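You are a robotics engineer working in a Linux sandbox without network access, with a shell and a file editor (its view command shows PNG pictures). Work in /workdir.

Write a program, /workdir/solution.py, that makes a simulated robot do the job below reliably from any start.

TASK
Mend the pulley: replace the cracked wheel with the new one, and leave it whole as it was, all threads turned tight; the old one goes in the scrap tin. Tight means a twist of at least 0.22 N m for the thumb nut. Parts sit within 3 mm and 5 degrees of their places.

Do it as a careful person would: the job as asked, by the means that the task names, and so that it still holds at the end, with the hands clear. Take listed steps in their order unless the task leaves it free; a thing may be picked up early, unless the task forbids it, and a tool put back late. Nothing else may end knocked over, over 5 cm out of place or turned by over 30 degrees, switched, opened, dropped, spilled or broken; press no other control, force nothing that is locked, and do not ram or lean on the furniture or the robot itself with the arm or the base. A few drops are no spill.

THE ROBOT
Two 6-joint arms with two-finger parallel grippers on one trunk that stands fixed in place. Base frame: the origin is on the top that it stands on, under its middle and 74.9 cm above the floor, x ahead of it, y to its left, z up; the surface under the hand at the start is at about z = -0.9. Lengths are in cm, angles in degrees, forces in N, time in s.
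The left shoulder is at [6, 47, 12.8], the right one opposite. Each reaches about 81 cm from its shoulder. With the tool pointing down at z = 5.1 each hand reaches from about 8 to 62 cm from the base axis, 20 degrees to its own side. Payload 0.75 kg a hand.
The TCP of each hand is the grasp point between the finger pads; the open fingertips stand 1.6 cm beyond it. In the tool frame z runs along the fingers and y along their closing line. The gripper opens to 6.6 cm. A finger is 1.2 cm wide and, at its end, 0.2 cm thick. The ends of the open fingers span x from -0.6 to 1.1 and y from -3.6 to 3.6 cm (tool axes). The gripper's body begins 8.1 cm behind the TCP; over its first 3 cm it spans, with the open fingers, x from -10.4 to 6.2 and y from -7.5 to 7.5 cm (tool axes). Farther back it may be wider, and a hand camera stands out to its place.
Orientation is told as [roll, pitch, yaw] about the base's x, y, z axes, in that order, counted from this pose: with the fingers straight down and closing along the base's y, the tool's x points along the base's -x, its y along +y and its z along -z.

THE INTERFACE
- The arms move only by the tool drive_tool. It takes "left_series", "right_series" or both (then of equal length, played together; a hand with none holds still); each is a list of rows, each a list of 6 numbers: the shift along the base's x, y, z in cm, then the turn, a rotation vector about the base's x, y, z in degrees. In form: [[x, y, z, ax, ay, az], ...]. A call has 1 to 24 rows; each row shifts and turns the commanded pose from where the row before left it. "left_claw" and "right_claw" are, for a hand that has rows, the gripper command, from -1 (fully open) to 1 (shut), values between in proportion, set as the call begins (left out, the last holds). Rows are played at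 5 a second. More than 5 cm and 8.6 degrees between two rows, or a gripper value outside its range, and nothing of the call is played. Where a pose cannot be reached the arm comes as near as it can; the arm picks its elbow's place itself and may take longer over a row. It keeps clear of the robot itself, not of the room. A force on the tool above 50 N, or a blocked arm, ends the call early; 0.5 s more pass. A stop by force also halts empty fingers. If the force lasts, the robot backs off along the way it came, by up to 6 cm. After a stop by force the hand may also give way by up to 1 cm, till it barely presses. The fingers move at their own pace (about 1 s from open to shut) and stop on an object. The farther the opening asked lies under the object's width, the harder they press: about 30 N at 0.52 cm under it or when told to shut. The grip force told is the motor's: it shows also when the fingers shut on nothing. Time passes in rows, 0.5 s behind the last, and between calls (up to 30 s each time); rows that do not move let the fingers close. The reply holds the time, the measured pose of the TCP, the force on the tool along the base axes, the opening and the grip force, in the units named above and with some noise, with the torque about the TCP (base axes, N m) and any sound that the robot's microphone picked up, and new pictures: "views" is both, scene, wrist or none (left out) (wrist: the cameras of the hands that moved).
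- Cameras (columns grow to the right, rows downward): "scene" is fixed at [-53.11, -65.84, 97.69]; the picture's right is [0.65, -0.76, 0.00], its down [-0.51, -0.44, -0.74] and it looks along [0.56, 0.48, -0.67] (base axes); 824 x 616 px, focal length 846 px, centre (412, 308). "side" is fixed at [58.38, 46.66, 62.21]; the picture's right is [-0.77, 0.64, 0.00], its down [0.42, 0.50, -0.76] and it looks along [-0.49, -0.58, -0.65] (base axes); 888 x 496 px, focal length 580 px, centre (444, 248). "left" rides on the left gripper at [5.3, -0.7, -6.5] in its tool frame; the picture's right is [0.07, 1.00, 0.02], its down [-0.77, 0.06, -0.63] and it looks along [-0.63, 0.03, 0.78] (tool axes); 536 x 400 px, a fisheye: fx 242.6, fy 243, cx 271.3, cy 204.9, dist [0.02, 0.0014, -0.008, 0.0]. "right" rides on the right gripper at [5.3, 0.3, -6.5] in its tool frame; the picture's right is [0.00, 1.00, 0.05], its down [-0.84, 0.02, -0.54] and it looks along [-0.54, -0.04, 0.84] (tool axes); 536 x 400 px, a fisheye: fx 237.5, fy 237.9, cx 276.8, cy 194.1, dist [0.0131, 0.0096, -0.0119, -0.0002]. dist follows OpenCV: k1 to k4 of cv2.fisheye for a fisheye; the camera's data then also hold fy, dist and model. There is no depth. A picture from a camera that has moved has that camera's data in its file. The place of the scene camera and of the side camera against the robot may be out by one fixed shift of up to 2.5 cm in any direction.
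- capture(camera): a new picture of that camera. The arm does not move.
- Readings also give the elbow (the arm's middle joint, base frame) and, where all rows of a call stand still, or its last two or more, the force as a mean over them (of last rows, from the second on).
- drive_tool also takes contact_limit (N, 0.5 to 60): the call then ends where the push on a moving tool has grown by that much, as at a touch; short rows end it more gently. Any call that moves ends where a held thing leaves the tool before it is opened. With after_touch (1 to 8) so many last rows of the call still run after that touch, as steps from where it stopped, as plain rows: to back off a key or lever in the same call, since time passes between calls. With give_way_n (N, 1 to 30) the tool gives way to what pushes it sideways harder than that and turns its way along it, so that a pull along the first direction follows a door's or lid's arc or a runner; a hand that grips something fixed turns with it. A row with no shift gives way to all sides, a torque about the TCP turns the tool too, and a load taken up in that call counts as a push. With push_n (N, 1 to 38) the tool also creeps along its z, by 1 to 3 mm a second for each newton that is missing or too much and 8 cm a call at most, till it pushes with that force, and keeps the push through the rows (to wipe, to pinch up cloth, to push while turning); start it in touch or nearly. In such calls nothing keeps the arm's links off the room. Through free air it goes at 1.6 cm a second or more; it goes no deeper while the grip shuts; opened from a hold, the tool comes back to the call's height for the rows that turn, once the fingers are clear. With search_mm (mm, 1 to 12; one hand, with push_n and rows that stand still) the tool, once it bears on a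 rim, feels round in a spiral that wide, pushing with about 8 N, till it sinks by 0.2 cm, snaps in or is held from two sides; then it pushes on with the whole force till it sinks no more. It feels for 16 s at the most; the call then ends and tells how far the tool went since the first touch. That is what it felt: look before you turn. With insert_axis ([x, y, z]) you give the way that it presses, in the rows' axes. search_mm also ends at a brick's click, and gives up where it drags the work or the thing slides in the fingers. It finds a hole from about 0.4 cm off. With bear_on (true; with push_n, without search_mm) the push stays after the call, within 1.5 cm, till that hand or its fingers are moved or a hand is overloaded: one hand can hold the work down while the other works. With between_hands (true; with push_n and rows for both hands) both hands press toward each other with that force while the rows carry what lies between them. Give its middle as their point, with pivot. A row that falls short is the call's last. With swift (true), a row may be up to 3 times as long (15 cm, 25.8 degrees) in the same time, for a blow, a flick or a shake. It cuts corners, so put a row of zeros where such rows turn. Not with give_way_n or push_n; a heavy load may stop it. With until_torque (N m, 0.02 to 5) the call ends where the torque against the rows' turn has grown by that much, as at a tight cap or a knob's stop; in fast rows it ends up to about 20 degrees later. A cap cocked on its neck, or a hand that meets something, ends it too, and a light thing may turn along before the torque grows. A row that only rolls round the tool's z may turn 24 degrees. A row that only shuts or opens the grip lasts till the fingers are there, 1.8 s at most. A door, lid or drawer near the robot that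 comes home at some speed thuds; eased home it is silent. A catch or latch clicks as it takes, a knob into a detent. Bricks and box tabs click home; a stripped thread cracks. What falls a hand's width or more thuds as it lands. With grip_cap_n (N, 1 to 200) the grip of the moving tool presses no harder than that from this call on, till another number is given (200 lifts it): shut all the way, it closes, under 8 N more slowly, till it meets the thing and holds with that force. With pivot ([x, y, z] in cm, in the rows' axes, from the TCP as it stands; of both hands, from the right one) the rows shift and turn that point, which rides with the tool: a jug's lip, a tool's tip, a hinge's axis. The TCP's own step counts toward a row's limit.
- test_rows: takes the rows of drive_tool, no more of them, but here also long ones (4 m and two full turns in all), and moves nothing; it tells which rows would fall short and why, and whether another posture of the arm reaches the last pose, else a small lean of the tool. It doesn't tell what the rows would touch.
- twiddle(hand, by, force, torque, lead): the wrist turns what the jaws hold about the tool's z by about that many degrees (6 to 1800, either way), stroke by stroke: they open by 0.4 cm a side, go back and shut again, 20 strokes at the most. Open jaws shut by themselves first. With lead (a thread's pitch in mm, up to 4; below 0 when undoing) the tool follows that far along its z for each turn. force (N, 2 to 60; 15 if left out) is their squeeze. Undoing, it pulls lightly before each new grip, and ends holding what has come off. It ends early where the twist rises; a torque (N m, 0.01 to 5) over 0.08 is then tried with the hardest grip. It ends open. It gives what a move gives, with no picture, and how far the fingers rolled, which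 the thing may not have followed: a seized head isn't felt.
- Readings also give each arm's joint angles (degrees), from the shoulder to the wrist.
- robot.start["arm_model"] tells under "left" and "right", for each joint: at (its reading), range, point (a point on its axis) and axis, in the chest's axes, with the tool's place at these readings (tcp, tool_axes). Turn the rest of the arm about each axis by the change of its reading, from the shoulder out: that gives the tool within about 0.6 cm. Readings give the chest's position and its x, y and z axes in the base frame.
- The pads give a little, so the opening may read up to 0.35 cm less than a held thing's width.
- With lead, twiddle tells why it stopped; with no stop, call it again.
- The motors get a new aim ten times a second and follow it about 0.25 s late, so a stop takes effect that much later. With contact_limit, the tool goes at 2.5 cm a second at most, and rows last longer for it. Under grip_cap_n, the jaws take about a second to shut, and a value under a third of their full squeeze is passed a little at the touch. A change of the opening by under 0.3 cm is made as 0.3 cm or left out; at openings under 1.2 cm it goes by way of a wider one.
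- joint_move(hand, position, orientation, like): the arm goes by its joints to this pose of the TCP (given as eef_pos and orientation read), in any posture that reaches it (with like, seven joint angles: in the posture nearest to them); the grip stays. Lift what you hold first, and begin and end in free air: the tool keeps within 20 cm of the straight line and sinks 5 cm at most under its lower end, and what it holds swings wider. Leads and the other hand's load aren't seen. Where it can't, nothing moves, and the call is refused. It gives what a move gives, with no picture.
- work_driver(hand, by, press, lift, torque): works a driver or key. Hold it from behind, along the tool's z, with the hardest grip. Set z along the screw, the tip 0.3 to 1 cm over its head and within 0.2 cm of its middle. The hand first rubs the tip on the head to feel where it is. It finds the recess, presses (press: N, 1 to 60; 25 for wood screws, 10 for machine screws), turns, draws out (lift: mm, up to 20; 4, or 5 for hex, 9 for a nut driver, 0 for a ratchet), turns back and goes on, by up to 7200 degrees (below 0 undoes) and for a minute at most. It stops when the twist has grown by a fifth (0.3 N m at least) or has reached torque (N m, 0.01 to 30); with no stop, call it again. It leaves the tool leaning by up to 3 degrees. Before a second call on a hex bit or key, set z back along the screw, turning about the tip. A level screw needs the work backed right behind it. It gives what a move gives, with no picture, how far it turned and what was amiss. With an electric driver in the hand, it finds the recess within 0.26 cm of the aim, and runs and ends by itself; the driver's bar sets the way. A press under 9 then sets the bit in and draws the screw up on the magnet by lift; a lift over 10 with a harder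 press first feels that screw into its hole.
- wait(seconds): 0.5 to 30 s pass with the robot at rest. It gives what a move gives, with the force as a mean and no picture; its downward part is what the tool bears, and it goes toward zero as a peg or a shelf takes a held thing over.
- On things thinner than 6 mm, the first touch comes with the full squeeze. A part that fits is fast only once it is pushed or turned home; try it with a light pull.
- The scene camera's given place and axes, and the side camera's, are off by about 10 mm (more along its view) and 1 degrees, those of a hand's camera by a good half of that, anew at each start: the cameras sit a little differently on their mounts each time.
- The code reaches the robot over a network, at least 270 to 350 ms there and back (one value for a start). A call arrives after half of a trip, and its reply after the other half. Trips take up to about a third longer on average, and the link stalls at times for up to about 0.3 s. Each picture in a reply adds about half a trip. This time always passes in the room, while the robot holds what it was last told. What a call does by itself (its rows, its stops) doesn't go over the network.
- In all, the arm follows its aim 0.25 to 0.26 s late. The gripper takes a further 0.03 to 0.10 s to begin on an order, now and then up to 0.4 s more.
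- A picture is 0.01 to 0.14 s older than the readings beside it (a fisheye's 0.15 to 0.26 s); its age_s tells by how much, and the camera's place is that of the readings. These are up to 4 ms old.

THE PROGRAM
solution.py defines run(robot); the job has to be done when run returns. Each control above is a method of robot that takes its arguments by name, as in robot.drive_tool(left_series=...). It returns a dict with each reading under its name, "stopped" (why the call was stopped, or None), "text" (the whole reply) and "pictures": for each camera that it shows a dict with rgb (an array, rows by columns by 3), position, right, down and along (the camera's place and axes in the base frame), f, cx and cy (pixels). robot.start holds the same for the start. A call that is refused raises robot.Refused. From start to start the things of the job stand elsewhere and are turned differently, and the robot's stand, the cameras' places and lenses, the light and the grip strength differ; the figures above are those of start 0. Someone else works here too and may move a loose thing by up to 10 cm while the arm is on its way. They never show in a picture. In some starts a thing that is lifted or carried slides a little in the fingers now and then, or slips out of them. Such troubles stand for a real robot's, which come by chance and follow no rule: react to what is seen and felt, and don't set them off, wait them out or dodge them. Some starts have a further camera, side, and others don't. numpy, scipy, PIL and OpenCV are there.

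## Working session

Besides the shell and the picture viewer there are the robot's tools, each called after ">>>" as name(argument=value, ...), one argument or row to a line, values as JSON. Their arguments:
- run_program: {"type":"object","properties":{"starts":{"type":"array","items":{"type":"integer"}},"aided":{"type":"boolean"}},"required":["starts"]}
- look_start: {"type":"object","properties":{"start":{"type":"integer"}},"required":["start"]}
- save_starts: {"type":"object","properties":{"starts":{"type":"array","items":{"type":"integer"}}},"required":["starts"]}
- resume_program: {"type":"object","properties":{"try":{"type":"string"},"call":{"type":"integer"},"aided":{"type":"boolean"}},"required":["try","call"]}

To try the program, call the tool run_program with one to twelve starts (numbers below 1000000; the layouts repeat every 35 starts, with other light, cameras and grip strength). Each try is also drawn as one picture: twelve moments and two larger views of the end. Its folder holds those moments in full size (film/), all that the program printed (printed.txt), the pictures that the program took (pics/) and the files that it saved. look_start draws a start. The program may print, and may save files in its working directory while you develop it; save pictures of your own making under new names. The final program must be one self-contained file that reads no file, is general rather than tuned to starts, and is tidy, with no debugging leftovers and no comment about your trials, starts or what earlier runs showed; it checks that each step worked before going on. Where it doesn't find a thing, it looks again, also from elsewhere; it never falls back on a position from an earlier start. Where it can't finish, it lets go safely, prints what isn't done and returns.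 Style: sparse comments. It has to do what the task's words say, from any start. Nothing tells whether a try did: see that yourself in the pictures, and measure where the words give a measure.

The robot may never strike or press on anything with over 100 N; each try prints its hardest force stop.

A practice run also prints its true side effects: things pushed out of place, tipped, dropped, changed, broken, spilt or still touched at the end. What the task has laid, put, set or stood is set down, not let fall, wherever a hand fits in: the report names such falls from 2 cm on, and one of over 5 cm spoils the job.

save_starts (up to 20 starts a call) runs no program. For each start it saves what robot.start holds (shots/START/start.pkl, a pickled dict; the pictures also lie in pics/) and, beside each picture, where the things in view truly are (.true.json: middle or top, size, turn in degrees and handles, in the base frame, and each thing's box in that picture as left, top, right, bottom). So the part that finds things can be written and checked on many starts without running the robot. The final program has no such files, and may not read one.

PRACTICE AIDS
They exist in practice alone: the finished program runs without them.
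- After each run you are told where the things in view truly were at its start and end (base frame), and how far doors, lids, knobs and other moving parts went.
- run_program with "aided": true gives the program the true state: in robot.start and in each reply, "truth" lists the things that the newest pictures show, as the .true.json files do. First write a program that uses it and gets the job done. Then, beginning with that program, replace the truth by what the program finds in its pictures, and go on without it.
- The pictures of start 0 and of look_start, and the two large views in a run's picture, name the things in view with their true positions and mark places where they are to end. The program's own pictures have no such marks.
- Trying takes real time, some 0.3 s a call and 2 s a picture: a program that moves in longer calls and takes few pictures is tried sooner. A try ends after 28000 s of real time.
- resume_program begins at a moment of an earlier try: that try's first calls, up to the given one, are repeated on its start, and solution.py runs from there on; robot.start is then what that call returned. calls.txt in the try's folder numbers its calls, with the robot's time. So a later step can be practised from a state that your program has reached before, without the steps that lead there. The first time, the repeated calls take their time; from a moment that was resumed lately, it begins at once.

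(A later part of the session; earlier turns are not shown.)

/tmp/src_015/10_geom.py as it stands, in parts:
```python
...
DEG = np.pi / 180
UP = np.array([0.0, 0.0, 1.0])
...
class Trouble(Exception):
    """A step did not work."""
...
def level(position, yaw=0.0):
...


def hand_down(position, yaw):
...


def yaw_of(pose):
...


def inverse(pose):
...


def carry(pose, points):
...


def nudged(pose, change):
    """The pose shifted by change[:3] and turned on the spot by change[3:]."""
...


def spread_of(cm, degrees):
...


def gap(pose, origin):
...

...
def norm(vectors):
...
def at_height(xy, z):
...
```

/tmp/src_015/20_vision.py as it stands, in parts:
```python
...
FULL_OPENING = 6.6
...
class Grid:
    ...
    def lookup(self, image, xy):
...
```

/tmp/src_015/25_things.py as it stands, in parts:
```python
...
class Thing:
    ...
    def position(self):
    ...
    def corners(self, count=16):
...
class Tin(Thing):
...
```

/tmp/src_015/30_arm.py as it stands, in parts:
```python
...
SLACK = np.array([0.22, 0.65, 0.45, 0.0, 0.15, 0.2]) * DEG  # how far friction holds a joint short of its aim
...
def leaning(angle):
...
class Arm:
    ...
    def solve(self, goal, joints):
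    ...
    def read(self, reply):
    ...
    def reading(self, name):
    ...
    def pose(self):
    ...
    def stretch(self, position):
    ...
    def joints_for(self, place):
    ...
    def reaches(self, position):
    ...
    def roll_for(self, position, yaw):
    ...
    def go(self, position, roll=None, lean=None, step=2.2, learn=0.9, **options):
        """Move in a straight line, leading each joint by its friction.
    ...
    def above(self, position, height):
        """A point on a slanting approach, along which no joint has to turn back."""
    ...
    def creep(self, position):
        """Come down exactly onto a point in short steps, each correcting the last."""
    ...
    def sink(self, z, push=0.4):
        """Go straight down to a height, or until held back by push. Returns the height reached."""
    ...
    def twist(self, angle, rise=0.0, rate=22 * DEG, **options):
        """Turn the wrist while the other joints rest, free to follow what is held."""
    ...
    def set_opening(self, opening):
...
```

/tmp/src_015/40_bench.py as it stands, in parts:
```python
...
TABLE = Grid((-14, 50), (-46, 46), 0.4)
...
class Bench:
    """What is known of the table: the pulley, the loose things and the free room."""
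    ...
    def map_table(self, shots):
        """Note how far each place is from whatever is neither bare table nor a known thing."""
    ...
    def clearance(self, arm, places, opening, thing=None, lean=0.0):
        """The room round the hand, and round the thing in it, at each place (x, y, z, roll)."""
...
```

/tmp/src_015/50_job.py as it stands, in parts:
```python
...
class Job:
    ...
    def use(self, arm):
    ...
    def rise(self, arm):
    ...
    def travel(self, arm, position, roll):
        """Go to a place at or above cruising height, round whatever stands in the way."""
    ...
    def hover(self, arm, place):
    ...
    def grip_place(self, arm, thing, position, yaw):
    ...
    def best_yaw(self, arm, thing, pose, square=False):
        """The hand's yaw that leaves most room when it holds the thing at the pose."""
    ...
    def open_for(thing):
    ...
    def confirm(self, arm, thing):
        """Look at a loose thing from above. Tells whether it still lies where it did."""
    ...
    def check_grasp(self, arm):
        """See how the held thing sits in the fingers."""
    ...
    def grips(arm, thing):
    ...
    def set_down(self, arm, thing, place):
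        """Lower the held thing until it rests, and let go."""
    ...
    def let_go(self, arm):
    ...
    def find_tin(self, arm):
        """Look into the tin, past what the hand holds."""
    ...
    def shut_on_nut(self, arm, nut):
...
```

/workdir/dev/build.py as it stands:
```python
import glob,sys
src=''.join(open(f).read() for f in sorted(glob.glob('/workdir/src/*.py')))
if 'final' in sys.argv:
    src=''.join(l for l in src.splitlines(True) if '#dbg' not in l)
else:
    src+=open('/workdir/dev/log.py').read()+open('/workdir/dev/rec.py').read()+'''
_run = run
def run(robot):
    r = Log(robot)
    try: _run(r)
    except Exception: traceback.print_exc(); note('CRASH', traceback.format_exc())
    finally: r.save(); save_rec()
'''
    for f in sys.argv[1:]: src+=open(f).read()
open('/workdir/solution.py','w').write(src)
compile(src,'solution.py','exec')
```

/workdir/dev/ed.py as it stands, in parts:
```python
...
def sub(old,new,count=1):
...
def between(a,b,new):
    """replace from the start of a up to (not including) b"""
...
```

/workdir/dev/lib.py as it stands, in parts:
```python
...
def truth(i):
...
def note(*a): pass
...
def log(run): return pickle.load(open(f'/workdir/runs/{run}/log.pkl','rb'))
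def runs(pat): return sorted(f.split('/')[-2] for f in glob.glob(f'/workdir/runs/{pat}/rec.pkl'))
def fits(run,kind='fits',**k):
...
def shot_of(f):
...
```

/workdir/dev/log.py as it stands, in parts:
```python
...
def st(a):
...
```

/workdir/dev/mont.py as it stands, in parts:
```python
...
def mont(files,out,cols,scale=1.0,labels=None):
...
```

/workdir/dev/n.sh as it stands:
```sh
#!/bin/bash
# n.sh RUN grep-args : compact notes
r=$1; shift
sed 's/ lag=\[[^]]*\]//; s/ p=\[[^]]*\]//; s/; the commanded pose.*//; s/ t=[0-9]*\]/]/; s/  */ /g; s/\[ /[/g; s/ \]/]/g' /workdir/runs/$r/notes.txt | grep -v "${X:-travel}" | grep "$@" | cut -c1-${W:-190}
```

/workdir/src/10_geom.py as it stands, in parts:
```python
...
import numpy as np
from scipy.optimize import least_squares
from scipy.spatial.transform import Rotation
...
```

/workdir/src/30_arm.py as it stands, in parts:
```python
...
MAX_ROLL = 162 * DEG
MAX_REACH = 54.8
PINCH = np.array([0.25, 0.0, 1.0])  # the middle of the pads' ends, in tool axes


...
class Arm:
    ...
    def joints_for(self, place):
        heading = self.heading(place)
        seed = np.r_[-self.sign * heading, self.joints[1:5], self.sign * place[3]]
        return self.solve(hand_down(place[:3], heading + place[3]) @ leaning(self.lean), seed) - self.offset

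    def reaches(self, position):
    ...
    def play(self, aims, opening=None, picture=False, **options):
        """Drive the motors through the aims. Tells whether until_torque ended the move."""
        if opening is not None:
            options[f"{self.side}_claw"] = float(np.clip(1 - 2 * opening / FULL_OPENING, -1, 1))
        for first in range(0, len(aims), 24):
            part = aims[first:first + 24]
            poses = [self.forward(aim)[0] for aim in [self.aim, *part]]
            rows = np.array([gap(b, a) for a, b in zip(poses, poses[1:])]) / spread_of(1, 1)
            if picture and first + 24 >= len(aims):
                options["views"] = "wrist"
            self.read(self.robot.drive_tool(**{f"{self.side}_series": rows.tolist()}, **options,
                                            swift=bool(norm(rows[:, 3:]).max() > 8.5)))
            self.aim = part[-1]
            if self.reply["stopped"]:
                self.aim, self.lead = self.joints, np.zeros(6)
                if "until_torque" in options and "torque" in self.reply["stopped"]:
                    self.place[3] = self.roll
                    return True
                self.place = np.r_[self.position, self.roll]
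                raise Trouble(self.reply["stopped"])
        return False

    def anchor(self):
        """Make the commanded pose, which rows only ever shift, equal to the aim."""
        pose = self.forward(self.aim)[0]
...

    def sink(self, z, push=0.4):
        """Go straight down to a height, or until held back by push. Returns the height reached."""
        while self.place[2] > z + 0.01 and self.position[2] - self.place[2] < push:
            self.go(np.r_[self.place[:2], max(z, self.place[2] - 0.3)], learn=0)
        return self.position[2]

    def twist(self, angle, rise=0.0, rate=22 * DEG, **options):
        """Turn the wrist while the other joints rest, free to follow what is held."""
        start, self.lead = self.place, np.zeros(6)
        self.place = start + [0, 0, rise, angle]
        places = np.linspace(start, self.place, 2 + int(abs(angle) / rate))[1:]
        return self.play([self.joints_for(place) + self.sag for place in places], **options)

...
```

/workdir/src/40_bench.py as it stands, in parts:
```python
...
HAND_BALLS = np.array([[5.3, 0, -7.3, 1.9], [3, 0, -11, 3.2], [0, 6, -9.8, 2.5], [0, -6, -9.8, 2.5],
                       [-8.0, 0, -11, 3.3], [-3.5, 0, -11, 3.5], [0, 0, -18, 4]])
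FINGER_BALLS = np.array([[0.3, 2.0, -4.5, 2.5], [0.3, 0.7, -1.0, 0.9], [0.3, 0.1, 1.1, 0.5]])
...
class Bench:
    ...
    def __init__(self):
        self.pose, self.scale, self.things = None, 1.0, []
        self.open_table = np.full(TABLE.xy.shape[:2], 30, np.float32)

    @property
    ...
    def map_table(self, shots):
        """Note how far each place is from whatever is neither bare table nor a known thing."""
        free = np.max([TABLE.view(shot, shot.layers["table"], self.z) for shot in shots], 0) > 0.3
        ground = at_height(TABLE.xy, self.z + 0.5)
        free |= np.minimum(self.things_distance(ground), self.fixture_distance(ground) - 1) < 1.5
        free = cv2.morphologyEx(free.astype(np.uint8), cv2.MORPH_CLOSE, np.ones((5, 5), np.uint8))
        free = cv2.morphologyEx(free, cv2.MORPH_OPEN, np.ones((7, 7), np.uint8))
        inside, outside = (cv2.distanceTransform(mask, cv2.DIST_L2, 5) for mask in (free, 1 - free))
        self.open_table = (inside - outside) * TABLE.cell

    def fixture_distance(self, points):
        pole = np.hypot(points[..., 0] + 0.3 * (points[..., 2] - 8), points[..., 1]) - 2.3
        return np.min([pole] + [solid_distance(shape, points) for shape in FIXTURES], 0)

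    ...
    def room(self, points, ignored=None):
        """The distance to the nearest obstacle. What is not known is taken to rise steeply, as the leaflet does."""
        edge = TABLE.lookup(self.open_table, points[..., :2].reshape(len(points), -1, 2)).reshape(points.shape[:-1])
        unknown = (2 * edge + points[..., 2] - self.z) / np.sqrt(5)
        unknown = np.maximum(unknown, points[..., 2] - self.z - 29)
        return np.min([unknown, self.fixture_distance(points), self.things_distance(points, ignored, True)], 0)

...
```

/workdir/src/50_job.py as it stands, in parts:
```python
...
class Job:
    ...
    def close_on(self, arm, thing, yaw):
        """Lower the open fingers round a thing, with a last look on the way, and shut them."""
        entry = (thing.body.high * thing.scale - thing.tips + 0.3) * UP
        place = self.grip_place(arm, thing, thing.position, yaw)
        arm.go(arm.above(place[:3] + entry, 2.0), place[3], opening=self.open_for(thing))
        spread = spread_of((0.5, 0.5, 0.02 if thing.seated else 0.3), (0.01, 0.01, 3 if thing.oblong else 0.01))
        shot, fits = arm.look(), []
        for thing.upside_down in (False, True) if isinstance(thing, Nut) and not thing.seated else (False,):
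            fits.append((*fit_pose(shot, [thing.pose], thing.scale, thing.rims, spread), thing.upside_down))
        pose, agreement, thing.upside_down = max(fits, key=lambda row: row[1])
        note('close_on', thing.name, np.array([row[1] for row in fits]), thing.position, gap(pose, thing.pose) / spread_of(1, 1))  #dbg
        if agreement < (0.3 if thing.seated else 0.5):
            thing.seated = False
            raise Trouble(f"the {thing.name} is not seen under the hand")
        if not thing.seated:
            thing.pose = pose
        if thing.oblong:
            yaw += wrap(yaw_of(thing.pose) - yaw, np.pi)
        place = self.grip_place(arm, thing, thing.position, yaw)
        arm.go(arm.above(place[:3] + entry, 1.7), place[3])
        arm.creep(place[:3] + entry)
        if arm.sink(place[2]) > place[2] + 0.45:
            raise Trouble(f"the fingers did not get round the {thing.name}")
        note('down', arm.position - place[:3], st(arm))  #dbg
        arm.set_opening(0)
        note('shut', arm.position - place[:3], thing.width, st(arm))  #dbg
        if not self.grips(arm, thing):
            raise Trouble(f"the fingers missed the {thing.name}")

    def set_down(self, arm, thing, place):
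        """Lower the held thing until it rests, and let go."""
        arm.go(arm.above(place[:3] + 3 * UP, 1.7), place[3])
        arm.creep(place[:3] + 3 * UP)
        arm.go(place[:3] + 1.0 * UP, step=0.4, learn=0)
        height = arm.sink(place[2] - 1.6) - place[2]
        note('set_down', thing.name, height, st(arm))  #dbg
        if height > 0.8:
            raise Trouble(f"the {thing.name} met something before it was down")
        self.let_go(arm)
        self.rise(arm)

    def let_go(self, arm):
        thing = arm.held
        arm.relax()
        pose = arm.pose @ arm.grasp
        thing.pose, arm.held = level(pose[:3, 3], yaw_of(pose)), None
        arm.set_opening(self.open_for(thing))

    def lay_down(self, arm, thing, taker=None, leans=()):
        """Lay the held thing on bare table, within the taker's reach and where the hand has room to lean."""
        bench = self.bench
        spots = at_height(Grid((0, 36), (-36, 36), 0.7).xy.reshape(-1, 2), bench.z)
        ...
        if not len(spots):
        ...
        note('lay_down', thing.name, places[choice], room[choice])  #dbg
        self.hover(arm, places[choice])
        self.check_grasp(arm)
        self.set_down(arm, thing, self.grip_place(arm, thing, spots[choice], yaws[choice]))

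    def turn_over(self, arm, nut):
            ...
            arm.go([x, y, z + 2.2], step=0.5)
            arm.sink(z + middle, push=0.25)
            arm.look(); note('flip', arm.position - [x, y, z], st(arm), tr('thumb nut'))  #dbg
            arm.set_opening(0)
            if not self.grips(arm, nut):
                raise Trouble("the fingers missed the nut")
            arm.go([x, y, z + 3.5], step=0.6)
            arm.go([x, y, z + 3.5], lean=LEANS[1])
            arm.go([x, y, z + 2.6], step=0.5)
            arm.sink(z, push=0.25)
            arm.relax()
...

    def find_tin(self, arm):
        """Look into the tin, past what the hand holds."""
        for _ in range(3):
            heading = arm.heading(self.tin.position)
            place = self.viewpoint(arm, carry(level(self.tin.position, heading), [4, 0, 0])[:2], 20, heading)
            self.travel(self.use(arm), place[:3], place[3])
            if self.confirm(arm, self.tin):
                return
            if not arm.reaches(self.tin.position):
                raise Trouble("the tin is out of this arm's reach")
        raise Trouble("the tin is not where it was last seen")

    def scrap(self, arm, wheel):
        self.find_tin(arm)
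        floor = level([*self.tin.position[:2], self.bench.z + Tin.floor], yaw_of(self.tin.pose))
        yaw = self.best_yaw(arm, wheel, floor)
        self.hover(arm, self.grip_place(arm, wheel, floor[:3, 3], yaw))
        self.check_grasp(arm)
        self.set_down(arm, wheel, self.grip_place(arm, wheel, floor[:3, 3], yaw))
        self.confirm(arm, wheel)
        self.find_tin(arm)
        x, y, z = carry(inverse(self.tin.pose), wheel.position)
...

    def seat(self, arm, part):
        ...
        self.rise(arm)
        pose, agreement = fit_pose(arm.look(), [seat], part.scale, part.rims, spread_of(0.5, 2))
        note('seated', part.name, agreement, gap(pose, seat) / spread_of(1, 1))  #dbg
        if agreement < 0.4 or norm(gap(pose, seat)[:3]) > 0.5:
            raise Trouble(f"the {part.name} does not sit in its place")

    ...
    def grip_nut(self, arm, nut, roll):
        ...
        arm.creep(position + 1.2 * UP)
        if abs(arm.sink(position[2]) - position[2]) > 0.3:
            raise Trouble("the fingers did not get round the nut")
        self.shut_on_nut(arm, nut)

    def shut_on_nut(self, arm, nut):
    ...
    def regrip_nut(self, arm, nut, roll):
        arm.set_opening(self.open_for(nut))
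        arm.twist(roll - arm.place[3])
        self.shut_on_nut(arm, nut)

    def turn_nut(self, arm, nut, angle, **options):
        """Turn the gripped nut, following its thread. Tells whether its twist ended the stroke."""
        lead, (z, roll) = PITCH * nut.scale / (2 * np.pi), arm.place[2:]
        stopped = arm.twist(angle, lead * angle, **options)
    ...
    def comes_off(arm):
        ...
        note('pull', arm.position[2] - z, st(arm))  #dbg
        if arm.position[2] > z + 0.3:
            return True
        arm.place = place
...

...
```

```bash
cd /workdir && cat > /tmp/e.py <<'E'
exec(open('/workdir/dev/ed.py').read())
# sink by force
between('    def sink(self, z, push=0.4):','    def twist(self','''    def sink(self, z, push=5.0):
        """Go straight down to a height, or until the hand bears on something. Returns the height reached."""
        limit = np.clip(self.reading("force")[2], 3, 6) + push
        while z + 0.1 < self.position[2] < self.place[2] + 1.0 and self.reading("force")[2] < limit:
            self.go(self.place[:3] - np.clip(self.place[2] - z, 0.1, 0.3) * UP, learn=0)
        return self.position[2]

    def settle(self):
        """Take the height at which the hand has come to rest in free air for the one aimed at."""
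        before = self.joints_for(self.place)
        self.place[2] = self.position[2]
        self.sag = self.sag + before - self.joints_for(self.place)

''')
sub('''            raise Trouble(f"the fingers did not get round the {thing.name}")
''','''            raise Trouble(f"the fingers did not get round the {thing.name}")
''')
sub('''        if abs(arm.sink(position[2]) - position[2]) > 0.3:
            raise Trouble("the fingers did not get round the nut")
''','''        if abs(arm.sink(position[2]) - position[2]) > 0.3:
            raise Trouble("the fingers did not get round the nut")
        arm.settle()
''')
sub('''        arm.twist(roll - arm.place[3])
        self.shut_on_nut(arm, nut)
''','''        arm.twist(roll - arm.place[3])
        if arm.position[2] > arm.place[2] + 0.2:
            arm.sink(arm.place[2])
            arm.settle()
        self.shut_on_nut(arm, nut)
''')
sub('if arm.position[2] > z + 0.3:\n            return True','if arm.position[2] > z + 0.3 and arm.reading("force")[2] > -11:\n            return True')
sub('part.rims, spread_of(0.5, 2))','part.rims, spread_of((0.05, 0.05, 0.3), 0.5))')
sub('if agreement < 0.4 or norm(gap(pose, seat)[:3]) > 0.5:','if agreement < 0.35 or norm(gap(pose, seat)[:3]) > 0.7:')
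sub('arm.sink(z + middle, push=0.25)','arm.sink(z + middle, push=3)')
sub('arm.sink(z, push=0.25)','arm.sink(z, push=3)')
sub('''            if not self.grips(arm, nut):
                raise Trouble("the fingers missed the nut")
            arm.go([x, y, z + 3.5], step=0.6)''','''            if not self.grips(arm, nut):  # it has toppled on by itself
                arm.set_opening(self.open_for(nut))
                break
            arm.go([x, y, z + 3.5], step=0.6)''')
# near the base
sub('''        return self.solve(hand_down(place[:3], heading + place[3]) @ leaning(self.lean), seed) - self.offset
''','''        slant = 4.5 * DEG * np.clip(MIN_REACH - self.stretch(place), 0, 6)
        goal = nudged(hand_down(place[:3], heading + place[3]) @ leaning(self.lean),
                      [0, 0, 0, -slant * np.sin(heading), slant * np.cos(heading), 0])
        return self.solve(goal, seed) - self.offset
''')
sub('MAX_REACH = 54.8\n','MAX_REACH = 54.8\nMIN_REACH = 20.0  # nearer than this, the hand has to slant to keep off the arm\'s own base\n')
sub('''                raise Trouble(self.reply["stopped"])
        return False''','''                raise Trouble(self.reply["stopped"])
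            if "out of reach" in self.reply["text"]:
                self.aim, self.place = self.joints + self.sag + self.lead * SLACK, np.r_[self.position, self.roll]
                raise Trouble(f"the {self.side} arm cannot reach there")
        return False''')
between('    def set_down(self, arm, thing, place):','    def let_go','''    def set_down(self, arm, thing, position, yaw):
        """Carry the held thing over the position, lower it until it rests, and let go."""
        self.hover(arm, self.grip_place(arm, thing, position, yaw))
        self.check_grasp(arm)
        place = self.grip_place(arm, thing, position, yaw)
        arm.go(arm.above(place[:3] + 3.5 * UP, 1.7), place[3])
        arm.creep(place[:3] + 3.5 * UP)
        place[2] = arm.position[2] + position[2] - carry(arm.pose @ arm.grasp, thing.corners())[:, 2].min()
        arm.go(place[:3] + 1.0 * UP, step=0.4, learn=0)
        height = arm.sink(place[2] - 2.5) - place[2]
        note('set_down', thing.name, height, st(arm))  #dbg
        if height > 0.8:
            raise Trouble(f"the {thing.name} met something before it was down")
        self.let_go(arm)
        self.rise(arm)

''')
sub('''        self.hover(arm, places[choice])
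        self.check_grasp(arm)
        self.set_down(arm, thing, self.grip_place(arm, thing, spots[choice], yaws[choice]))
''','''        self.set_down(arm, thing, spots[choice], yaws[choice])
''')
between('    def find_tin(self, arm):','        self.confirm(arm, wheel)','''    def find_tin(self, arm):
        """Look at the tin from beside it, past what the hand holds."""
        yaws = np.repeat(np.arange(0, 360, 15) * DEG, 2)
        for _ in range(3):
            over = at_height(self.tin.position[:2], self.bench.z + 24)
            hands = np.array([carry(level(over, yaw), [3, 15 * (-1) ** index, 0]) for index, yaw in enumerate(yaws)])
            places = np.c_[hands, arm.roll_for(hands, yaws)]
            room = np.minimum(self.bench.clearance(arm, places, FULL_OPENING), 5)
            place = places[np.argmax(room - ((arm.stretch(hands) - 33) / 8) ** 2 - 0.5 * np.abs(places[:, 3]))]
            self.travel(self.use(arm), place[:3], place[3])
            if self.confirm(arm, self.tin):
                return
            if not arm.reaches(self.tin.position):
                raise Trouble("the tin is out of this arm's reach")
        raise Trouble("the tin is not where it was last seen")

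    def scrap(self, arm, wheel):
        self.find_tin(arm)
        floor = level([*self.tin.position[:2], self.bench.z + Tin.floor], yaw_of(self.tin.pose))
        self.set_down(arm, wheel, floor[:3, 3], self.best_yaw(arm, wheel, floor))
''')
# obstacle map
sub('[-8.0, 0, -11, 3.3], [-3.5, 0, -11, 3.5], [0, 0, -18, 4]])','[-8.8, 0, -11.3, 3.9], [-3.5, 0, -11, 3.5], [0, 0, -20, 4.5]])')
sub('from scipy.optimize import','from scipy.ndimage import distance_transform_edt, map_coordinates\nfrom scipy.optimize import')
sub('        self.open_table = np.full(TABLE.xy.shape[:2], 30, np.float32)\n','        self.open_air = np.full((1, 1, 1), 30.0)\n')
between('        inside, outside = (cv2.distanceTransform','    def fixture_distance','''        centre, unknown = self.pose[:2, 3], 1 - free.astype(np.float32)
        rays = TABLE.xy[::2, ::2] - centre
        depth = norm(rays) * np.mean([TABLE.lookup(unknown, centre + part * rays) for part in np.linspace(0, 1, 99)], 0)
        heights = unknown[::2, ::2] * np.minimum(1 + 1.5 * depth, 29)
        cell = 2 * TABLE.cell
        self.open_air = cell * distance_transform_edt(heights.T[..., None] <= np.arange(0, 48, cell))

''')
sub('''        """Note how far each place is from whatever is neither bare table nor a known thing."""''','''        """Map whatever is neither bare table nor a known thing. It is taken to rise steeply, as the leaflet does."""''')
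between('        """The distance to the nearest obstacle. What','        return np.min([unknown','''        """The distance to the nearest obstacle."""
        cells = (points - at_height(TABLE.xy[0, 0], self.z)) / (2 * TABLE.cell)
        unknown = map_coordinates(self.open_air, np.moveaxis(cells, -1, 0), order=1, mode="nearest")
''')
E
python /tmp/e.py && cat > dev/map.py <<'E'
exec(open('/workdir/dev/lib.py').read())
ims=[];lab=[]
for r in runs(sys.argv[1]):
    S=[f for f in fits(r,'shots') if f['pic'][0]<=24];b=Bench();b.pose,b.scale=S[-1]['bench'],S[-1]['scale'];T=truth(int(r.split('start')[1]))
    for K,n in ((Tin,'scrap tin'),(Wheel,'new')):
        t=K(1.0);t.pose=level([*T[n]['centre'][:2],b.z],T[n]['yaw']*DEG);b.things.append(t)
    t0=time.time();b.map_table([shot_of(f) for f in S]);dt=time.time()-t0
    l=next(t for n,k,o in log(r) for t in o.get('truth',[]) if t['name']=='leaflet');P=level(l['centre'],l['yaw']*DEG);w,d,h=l['size']
    sg=np.sign(carry(inverse(P),b.pose[:3,3])[1]);u,v=np.mgrid[-.5:.5:21j,-.5:.5:21j]
    pts=carry(P,np.stack([u*w,-sg*v*d,v*h],-1));e=b.room(pts)
    print(r,round(dt,2),e.max(0)[::2])
    H=(b.open_air==0).sum(2)*0.8;im=cv2.resize(cv2.applyColorMap((H*8).astype(np.uint8),cv2.COLORMAP_JET),None,fx=3,fy=3,interpolation=0)
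    for p in pts[[0,-1]].reshape(-1,3).tolist()+pts[:,0].tolist(): cv2.circle(im,(int((p[1]+46)/.8*3),int((p[0]+14)/.8*3)),1,(255,255,255),-1)
    ims.append(im[::-1,::-1].copy());lab.append(r[9:])
mont(ims,'/tmp/m.png',4,labels=lab)
E
python dev/map.py '014_*'
```

```text
014_start0 0.24 [1.73 0.79 1.05 0.84 0.74 0.58 0.44 1.03 3.45 6.17 8.87]
014_start1 0.16 [ 1.75  0.83  0.77  0.98  0.53  0.82  0.81  2.8   5.1   7.6  10.17]
014_start2 0.16 [0.86 0.39 0.   0.33 0.   0.27 0.   0.22 0.   0.16 0.6 ]
014_start20 0.16 [ 3.4   5.34  5.1   5.29  7.16  9.45 11.94 14.35 16.82 19.39 22.05]
014_start24 0.17 [ 0.33  0.03  1.23  3.98  6.71  9.   10.83 12.54 14.44 16.57 18.87]
014_start4 0.16 [1.19 0.21 0.62 0.26 0.63 0.23 0.64 0.25 0.65 0.26 0.66]
014_start5 0.17 [0.85 0.28 0.45 0.   0.36 0.71 0.27 0.62 0.17 0.53 1.13]
014_start6 0.17 [ 1.8   0.69  0.25  0.67  2.84  4.99  7.18  9.6  12.11 14.66 17.07]
014_start7 0.18 [0.52 0.32 0.   0.   0.   0.   0.   0.53 0.5  1.16 3.62]
014_start8 0.15 [0.51 0.58 0.36 0.69 0.21 0.54 0.16 0.7  3.28 5.86 8.44]
```

View /tmp/m.png

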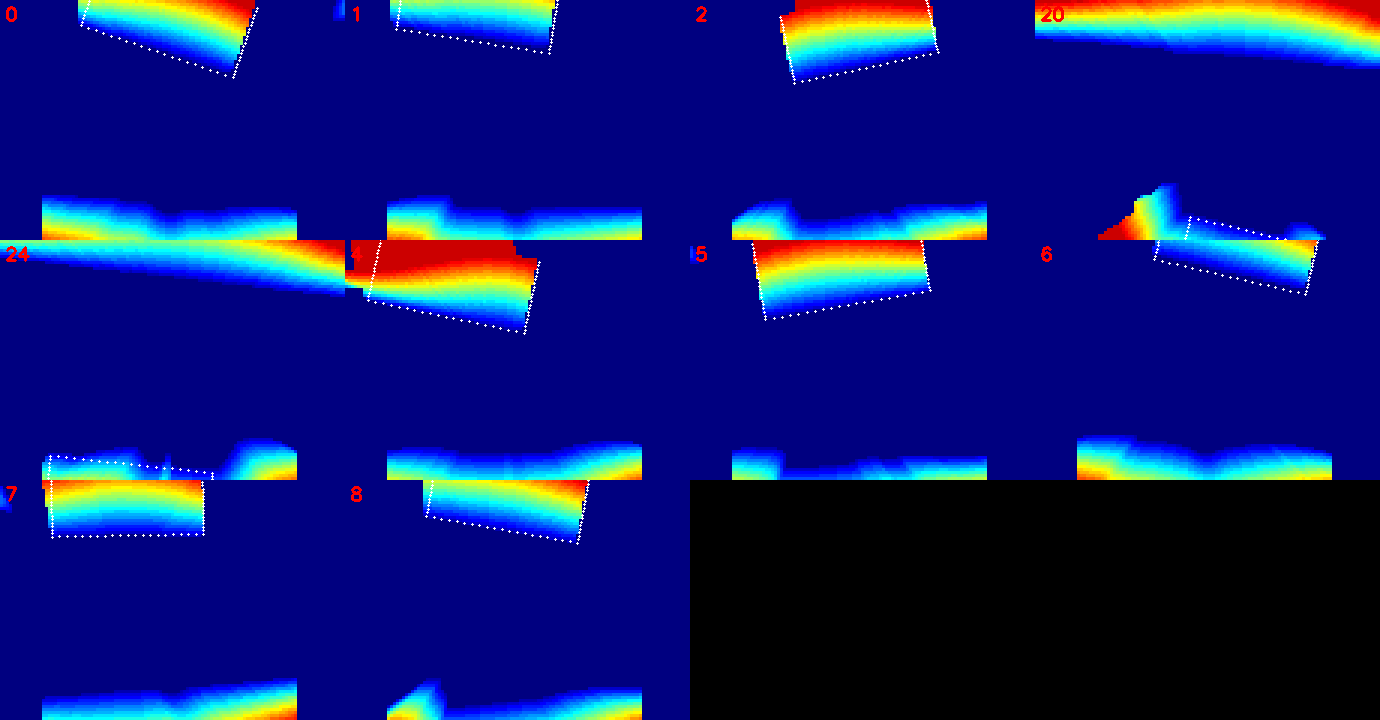

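```bash
cd /workdir && df -h . | tail -1; du -sh runs; python dev/build.py
```

```text
/dev/vda        252G  4.4G   77G   6% /
2.7G	runs
```

>>> run_program(
  starts=[9,11,12,13,14,15,20,24],
  aided=true,
)

```text
start 9: the program ran to its end; ended at 1110 s after 620 calls; force stops 0; side effects: none; picture: runs/017_start9/film.png
truly, at the start (base frame, cm): wheel middle [16.1, 15.4, 3.9], turned -88.0 degrees; wheel middle [11.1, -11.3, 0.2], turned 53.0 degrees; pulley strap middle [16.3, 11.3, 5.2], turned -88.0 degrees; thumb nut middle [16.1, 15.4, 6.4], turned -88.0 degrees; thumb nut middle [16.4, 7.2, 6.4], turned -88.0 degrees; cracked wheel middle [16.4, 7.2, 3.9], turned -88.0 degrees; scrap tin top [28.3, -11.7, -0.1], turned -78.0 degrees; leaflet middle [41.0, 21.6, 12.6], turned -100.0 degrees; scrap tin middle [28.3, -11.7, 0.9], turned -78.0 degrees
truly, at the end (base frame, cm): wheel middle [16.1, 15.4, 3.9], turned -88.0 degrees; wheel middle [16.5, 7.2, 3.9], turned 84.0 degrees; pulley strap middle [16.3, 11.2, 5.2], turned -88.0 degrees; thumb nut middle [16.1, 15.4, 6.4], turned -108.0 degrees; thumb nut middle [16.4, 7.2, 6.4], turned -79.0 degrees; cracked wheel middle [27.3, -11.3, 0.6], turned -118.0 degrees; scrap tin top [28.4, -11.6, -0.1], turned -78.0 degrees; leaflet middle [41.0, 21.6, 12.6], turned -100.0 degrees; scrap tin middle [28.4, -11.6, 0.9], turned -78.0 degrees
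Trying again: the new wheel is not seen under the hand
Trying again: the fingers missed the nut
The pulley is mended.

start 11: the program ran to its end; ended at 799 s after 380 calls; force stops 0; side effects: none; picture: runs/017_start11/film.png
truly, at the start (base frame, cm): wheel middle [18.5, 15.3, 4.4], turned -91.0 degrees; wheel middle [4.9, 12.2, 0.2], turned -154.0 degrees; pulley strap middle [18.5, 10.6, 5.9], turned -91.0 degrees; thumb nut middle [18.5, 15.3, 7.3], turned -91.0 degrees; thumb nut middle [18.4, 5.9, 7.3], turned -91.0 degrees; cracked wheel middle [18.4, 5.9, 4.4], turned -91.0 degrees; scrap tin top [8.0, -22.2, -0.2], turned 38.0 degrees; leaflet middle [44.6, 1.4, 12.0], turned -70.0 degrees; scrap tin middle [8.0, -22.2, 0.7], turned 38.0 degrees
truly, at the end (base frame, cm): wheel middle [18.5, 15.3, 4.4], turned -91.0 degrees; wheel middle [4.9, 12.2, 0.2], turned -154.0 degrees; pulley strap middle [3.8, 22.9, -0.1], turned -136.0 degrees; thumb nut middle [30.9, 29.0, 0.2], turned -85.0 degrees; thumb nut middle [24.3, 29.1, 0.2], turned -174.0 degrees; cracked wheel middle [26.2, -10.4, 0.2], turned -90.0 degrees; scrap tin top [8.0, -22.2, -0.2], turned 38.0 degrees; scrap tin middle [8.0, -22.2, 0.7], turned 38.0 degrees; leaflet middle [44.6, 1.4, 12.0], turned -70.0 degrees
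Trying again: the tin is not where it was last seen
Trying again: the tin is not where it was last seen
Trying again: the tin is not where it was last seen
Trying again: the tin is not where it was last seen
Trying again: the tin is not where it was last seen
Trying again: the tin is not where it was last seen
Trying again: the tin is not where it was last seen
Gave up: the tin is not where it was last seen. Not done: put the cracked wheel in the tin; fit the new wheel; put the strap back; screw the first nut tight; screw the second nut tight.

start 12: the program ran to its end; ended at 1003 s after 594 calls; force stops 0; side effects: none; picture: runs/017_start12/film.png
truly, at the start (base frame, cm): wheel middle [13.8, 13.7, 3.8], turned -84.0 degrees; wheel middle [2.6, 16.9, 0.1], turned 36.0 degrees; pulley strap middle [14.2, 9.5, 5.2], turned -84.0 degrees; thumb nut middle [13.8, 13.7, 6.4], turned -84.0 degrees; thumb nut middle [14.7, 5.3, 6.4], turned -84.0 degrees; cracked wheel middle [14.7, 5.3, 3.8], turned -84.0 degrees; scrap tin top [24.6, -24.2, -0.2], turned -111.0 degrees; leaflet middle [41.4, 16.5, 12.5], turned -75.0 degrees; scrap tin middle [24.6, -24.2, 0.7], turned -111.0 degrees
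truly, at the end (base frame, cm): wheel middle [13.8, 13.7, 3.8], turned -84.0 degrees; wheel middle [14.7, 5.4, 3.8], turned 107.0 degrees; pulley strap middle [14.2, 9.6, 5.2], turned -84.0 degrees; thumb nut middle [13.8, 13.7, 6.4], turned -18.0 degrees; thumb nut middle [14.7, 5.3, 6.4], turned -139.0 degrees; cracked wheel middle [24.7, -23.6, 0.5], turned -171.0 degrees; scrap tin top [24.7, -24.2, -0.2], turned -111.0 degrees; scrap tin middle [24.7, -24.2, 0.7], turned -111.0 degrees; leaflet middle [41.4, 16.5, 12.5], turned -75.0 degrees
Trying again: stopped in row 6 (left hand): the held thing left the tool; the commanded pose is now the measured one
Trying again: the fingers missed the nut
Trying again: the fingers came off the nut
Trying again: the fingers came off the nut
The pulley is mended.

start 13: the program ran to its end; ended at 1208 s after 641 calls; force stops 0; side effects: none; picture: runs/017_start13/film.png
truly, at the start (base frame, cm): wheel middle [-0.4, -21.9, 0.0], turned 170.0 degrees; wheel middle [14.2, 3.0, 3.9], turned -95.0 degrees; pulley strap middle [14.5, 7.4, 5.4], turned -95.0 degrees; thumb nut middle [14.9, 11.8, 6.6], turned -95.0 degrees; thumb nut middle [14.2, 3.0, 6.6], turned -95.0 degrees; cracked wheel middle [14.9, 11.8, 3.9], turned -95.0 degrees; scrap tin top [12.0, -20.8, -0.3], turned -86.0 degrees; leaflet middle [41.3, 1.9, 12.6], turned -87.0 degrees; scrap tin middle [12.0, -20.8, 0.7], turned -86.0 degrees
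truly, at the end (base frame, cm): wheel middle [14.9, 11.8, 3.9], turned -102.0 degrees; wheel middle [14.2, 3.0, 3.9], turned -95.0 degrees; pulley strap middle [14.5, 7.4, 5.4], turned -95.0 degrees; thumb nut middle [14.9, 11.8, 6.6], turned 41.0 degrees; thumb nut middle [14.2, 3.0, 6.6], turned -105.0 degrees; cracked wheel middle [11.9, -20.6, 0.4], turned -156.0 degrees; scrap tin top [12.0, -20.8, -0.3], turned -86.0 degrees; scrap tin middle [12.0, -20.8, 0.7], turned -86.0 degrees; leaflet middle [41.3, 1.9, 12.6], turned -87.0 degrees
The pulley is mended.

start 14: the program ran to its end; ended at 1044 s after 590 calls; force stops 0; side effects: none; picture: runs/017_start14/film.png
truly, at the start (base frame, cm): wheel middle [5.2, -12.9, 0.7], turned -89.0 degrees; wheel middle [17.7, 6.8, 4.8], turned -91.0 degrees; pulley strap middle [17.8, 11.4, 6.3], turned -91.0 degrees; thumb nut middle [17.9, 15.9, 7.7], turned -91.0 degrees; thumb nut middle [17.7, 6.8, 7.7], turned -91.0 degrees; cracked wheel middle [17.9, 15.9, 4.8], turned -91.0 degrees; scrap tin top [24.7, -13.3, 0.4], turned -94.0 degrees; leaflet middle [48.1, 3.1, 12.8], turned -79.0 degrees; scrap tin middle [24.7, -13.3, 1.3], turned -94.0 degrees
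truly, at the end (base frame, cm): wheel middle [17.9, 16.0, 4.8], turned -79.0 degrees; wheel middle [17.7, 6.8, 4.8], turned -91.0 degrees; pulley strap middle [17.9, 11.3, 6.3], turned -91.0 degrees; thumb nut middle [17.9, 15.9, 7.7], turned -115.0 degrees; thumb nut middle [17.7, 6.8, 7.7], turned -116.0 degrees; cracked wheel middle [24.6, -13.3, 1.1], turned -37.0 degrees; scrap tin top [24.7, -13.3, 0.4], turned -94.0 degrees; scrap tin middle [24.7, -13.3, 1.3], turned -94.0 degrees; leaflet middle [48.1, 3.1, 12.8], turned -79.0 degrees
The pulley is mended.

start 15: the program ran to its end; ended at 1032 s after 531 calls; force stops 0; side effects: none; picture: runs/017_start15/film.png
truly, at the start (base frame, cm): wheel middle [3.1, -14.9, 0.0], turned -90.0 degrees; wheel middle [15.4, -5.4, 4.0], turned -85.0 degrees; pulley strap middle [15.0, -0.9, 5.5], turned -85.0 degrees; thumb nut middle [14.6, 3.7, 6.8], turned -85.0 degrees; thumb nut middle [15.4, -5.4, 6.8], turned -85.0 degrees; cracked wheel middle [14.6, 3.7, 4.0], turned -85.0 degrees; scrap tin top [14.8, -28.4, -0.4], turned 34.0 degrees; scrap tin middle [14.8, -28.4, 0.5], turned 34.0 degrees; leaflet middle [41.4, -0.8, 11.7], turned -107.0 degrees
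truly, at the end (base frame, cm): wheel middle [14.6, 3.7, 4.0], turned -54.0 degrees; wheel middle [15.4, -5.4, 4.0], turned -85.0 degrees; pulley strap middle [15.0, -0.8, 5.5], turned -85.0 degrees; thumb nut middle [14.6, 3.7, 6.8], turned 85.0 degrees; thumb nut middle [15.4, -5.4, 6.8], turned -134.0 degrees; cracked wheel middle [14.8, -28.0, 0.3], turned -87.0 degrees; scrap tin top [14.9, -28.4, -0.4], turned 34.0 degrees; scrap tin middle [14.9, -28.4, 0.5], turned 34.0 degrees; leaflet middle [41.4, -0.8, 11.7], turned -107.0 degrees
The pulley is mended.

start 20: the program ran to its end; ended at 1056 s after 579 calls; force stops 0; side effects: none; picture: runs/017_start20/film.png
truly, at the start (base frame, cm): wheel middle [24.0, -7.0, -0.1], turned -55.0 degrees; wheel middle [10.9, -6.2, 3.5], turned 84.0 degrees; pulley strap middle [10.4, -10.3, 4.9], turned 84.0 degrees; thumb nut middle [10.0, -14.3, 6.1], turned 84.0 degrees; thumb nut middle [10.9, -6.2, 6.1], turned 84.0 degrees; cracked wheel middle [10.0, -14.3, 3.5], turned 84.0 degrees; scrap tin top [13.3, 19.2, -0.4], turned -7.0 degrees; scrap tin middle [13.3, 19.2, 0.6], turned -7.0 degrees
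truly, at the end (base frame, cm): wheel middle [10.0, -14.3, 3.5], turned -20.0 degrees; wheel middle [10.9, -6.2, 3.5], turned 84.0 degrees; pulley strap middle [10.5, -10.2, 4.9], turned 84.0 degrees; thumb nut middle [10.0, -14.3, 6.1], turned -6.0 degrees; thumb nut middle [10.9, -6.2, 6.1], turned -15.0 degrees; cracked wheel middle [13.1, 19.0, 0.3], turned 3.0 degrees; scrap tin top [13.3, 19.2, -0.4], turned -7.0 degrees; scrap tin middle [13.3, 19.2, 0.6], turned -7.0 degrees
Trying again: the cracked wheel is not seen under the hand
Trying again: the fingers missed the nut
The pulley is mended.

start 24: the program ran to its end; ended at 1192 s after 684 calls; force stops 0; side effects: none; picture: runs/017_start24/film.png
truly, at the start (base frame, cm): wheel middle [32.9, 26.4, -0.2], turned -118.0 degrees; wheel middle [15.6, 1.8, 4.0], turned 84.0 degrees; pulley strap middle [15.1, -2.9, 5.6], turned 84.0 degrees; thumb nut middle [14.6, -7.6, 6.9], turned 84.0 degrees; thumb nut middle [15.6, 1.8, 6.9], turned 84.0 degrees; cracked wheel middle [14.6, -7.6, 4.0], turned 84.0 degrees; scrap tin top [8.4, 31.3, -0.6], turned -173.0 degrees; scrap tin middle [8.4, 31.3, 0.4], turned -173.0 degrees
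truly, at the end (base frame, cm): wheel middle [14.6, -7.6, 4.0], turned -91.0 degrees; wheel middle [15.6, 1.8, 4.0], turned 84.0 degrees; pulley strap middle [15.1, -2.8, 5.6], turned 85.0 degrees; thumb nut middle [14.6, -7.6, 6.9], turned 168.0 degrees; thumb nut middle [15.6, 1.8, 6.9], turned -161.0 degrees; cracked wheel middle [8.8, 31.4, 0.2], turned 68.0 degrees; scrap tin top [8.4, 31.3, -0.6], turned -173.0 degrees; scrap tin middle [8.4, 31.3, 0.4], turned -173.0 degrees
Trying again: stopped in row 6 (right hand): the held thing left the tool; the commanded pose is now the measured one
Trying again: stopped in row 6 (left hand): the held thing left the tool; the commanded pose is now the measured one
Trying again: stopped in row 14 (left hand): the held thing left the tool; the commanded pose is now the measured one
Trying again: the new wheel met something before it was down
Trying again: the fingers missed the thumb nut
The pulley is mended.
```

```bash
cd /workdir; dev/n.sh 017_start11 "scrap tin" | head -12; python dev/slips.py runs/017_* | cut -c1-220; for r in 9 20; do W=150 dev/n.sh 017_start$r -B4 -A1 "missed the nut"; done; W=150 dev/n.sh 017_start12 -B3 "missed the nut\|came off"
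```

```text
[23] recognise scrap tin 0.97 0.71 [7.6 -22. -0.92] [7.8 -22.06 -0.74] 38.35
[212] not recognised scrap tin [np.float64(0.4384672939777374)]
[214] not recognised scrap tin [np.float64(0.3804261386394501)]
[216] recognise scrap tin 0.54 0.82 [8. -22. -0.92] [7.84 -22.11 -0.96] 38.16
[218] not recognised scrap tin [np.float64(0.40215998888015747)]
[220] not recognised scrap tin [np.float64(0.37976357340812683)]
[222] recognise scrap tin 0.53 0.83 [8. -22. -0.92] [7.81 -22.12 -0.94] 38.17
[224] not recognised scrap tin [np.float64(0.4448166489601135)]
[226] not recognised scrap tin [np.float64(0.3798728883266449)]
[228] recognise scrap tin 0.54 0.82 [8. -22. -0.92] [7.82 -22.11 -0.96] 38.24
[231] not recognised scrap tin [np.float64(0.4373149871826172)]
[233] not recognised scrap tin [np.float64(0.3871693015098572)]
017_start12 65 l w 2.75 held for 8s picked at [15.08, 5.61, 8.69] from [15.05, 5.59, 9.55] at [15.2  5.5 13.8] []
     [('thumb nut', [14.7, 5.3, 7.1], 0), ('pulley strap', [14.2, 9.5, 5.2], 0)]
017_start24 214 r w 5.89 held for 2s picked at [14.39, -7.25, 5.26] from [14.39, -7.25, 5.26] at [14.4 -7.3 10.3] []
     [('cracked wheel', [14.5, -7.6, 4.0], 0), ('wheel', [15.6, 1.8, 4.0], 0)]
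017_start24 317 l w 5.89 held for 2s picked at [33.22, 26.32, 0.75] from [33.22, 26.32, 0.75] at [33.1 26.5  4.9] []
     [('wheel', [32.7, 26.5, -0.2], 0), ('cracked wheel', [8.8, 31.4, 0.2], 0)]
017_start24 341 l w 5.8 held for 4s picked at [33.25, 26.31, 0.69] from [33.25, 26.31, 0.69] at [33.4 26.3 13.3] ['heard: thud']
     [('wheel', [32.8, 26.1, -0.2], 0), ('cracked wheel', [8.8, 31.4, 0.2], 0)]
[503] turn_nut -4.00 [-0.07 0.08 -0.07] roll=158.6 F=[-0.6, -1.0, 0.1] Tz=0.18 w=2.68 g=30.8 [([24.7, 33.3, 0.3], -165.0, 0), ([16.4, 7.2, 6.5], -147.
[506] STOPPED stopped in row 11 (left hand): the torque grew by the amount asked
[506] turn_nut -320.00 [-0.16 0.06 -0.05] roll=-129.3 F=[0.2, 1.8, 0.1] Tz=-0.48 w=2.64 g=31.6 ['stopped in row 11 (left hand): the torque grew by the
[509] shut_on_nut [-0.09 -0.55 -0.05] roll=163.2 F=[1.6, -5.3, 0.2] Tz=-0.09 w=2.6 g=31.4 
[509] TROUBLE the fingers missed the nut
[511] stroke_range [-162. 162.] 1.67
[529] shut_on_nut [0.05 -0.1 -0.38] roll=161.4 F=[-0.2, 4.1, 0.9] Tz=-0.02 w=2.66 g=32.0 
[530] turn_nut -4.00 [0.05 -0.1 -0.37] roll=158.3 F=[-0.1, 4.8, 0.1] Tz=0.16 w=2.66 g=32.0 [([10.0, -14.3, 6.1], -6.0, 0), ([10.9, -6.2, 6.4], -83.0, 
[531] turn_nut -320.00 [0.06 -0.07 -0.33] roll=-161.9 F=[1.5, 5.7, 1.1] Tz=0.07 w=2.66 g=32.1 [([10.0, -14.3, 6.1], -6.0, 0), ([10.9, -6.2, 6.3], -42.
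[534] shut_on_nut [0.07 -0.08 -0.46] roll=161.3 F=[1.2, 6.9, -0.3] Tz=-0.11 w=2.59 g=31.7 
[534] TROUBLE the fingers missed the nut
[536] stroke_range [-162. 162.] 1.33
[422] turn_nut -4.00 [-0.05 -0.12 -0.4] roll=158.6 F=[0.4, -7.2, -0.1] Tz=0.13 w=2.75 g=33.1 [([28.2, 2.7, 0.1], -65.0, 0), ([14.7, 5.3, 6.7], 50.0, 0
[423] turn_nut -320.00 [0.01 -0.09 -0.37] roll=-161.3 F=[0.9, -8.0, 0.4] Tz=0.07 w=2.75 g=33.3 [([28.2, 2.7, 0.1], -65.0, 0), ([14.7, 5.3, 6.6], 91.0,
[426] shut_on_nut [-0.05 -0.14 -0.5] roll=161.9 F=[1.8, -7.7, 0.6] Tz=-0.02 w=2.7 g=32.7 
[426] TROUBLE the fingers missed the nut
--
[462] turn_nut -2.00 [0.61 -0.27 -0.2] roll=-130.7 F=[2.7, -5.7, 0.5] Tz=0.34 w=2.55 g=33.2 [([28.2, 2.7, 0.1], -65.0, 0), ([14.7, 5.3, 6.4], -138.0, 
[463] turn_nut -2.00 [0.66 -0.32 -0.15] roll=-132.6 F=[4.2, -7.4, -0.2] Tz=0.37 w=2.5 g=33.2 [([28.2, 2.7, 0.1], -65.0, 0), ([14.7, 5.3, 6.4], -138.0,
[464] turn_nut -2.00 [0.84 -0.52 -0.] roll=-135.4 F=[4.2, -7.4, -10.5] Tz=0.12 w=2.23 g=33.1 [([28.2, 2.7, 0.1], -65.0, 0), ([14.7, 5.3, 6.4], -138.0,
[464] TROUBLE the fingers came off the nut
--
[490] turn_nut -2.00 [-0.35 -0.58 0.05] roll=142.4 F=[-2.7, 2.9, -2.4] Tz=0.34 w=2.53 g=32.5 [([28.2, 2.7, 0.1], -65.0, 0), ([14.7, 5.3, 6.4], -139.0,
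[491] turn_nut -2.00 [-0.38 -0.6 0.05] roll=141.1 F=[-2.9, -1.7, 0.1] Tz=0.42 w=2.53 g=33.0 [([28.2, 2.7, 0.1], -65.0, 0), ([14.7, 5.3, 6.4], -139.0, 
[492] turn_nut -2.00 [-0.74 -1.1 0.35] roll=138.4 F=[-2.3, -13.0, -10.7] Tz=0.05 w=1.63 g=17.1 [([28.2, 2.7, 0.1], -65.0, 0), ([14.7, 5.3, 6.4], -139.
[492] TROUBLE the fingers came off the nut
```

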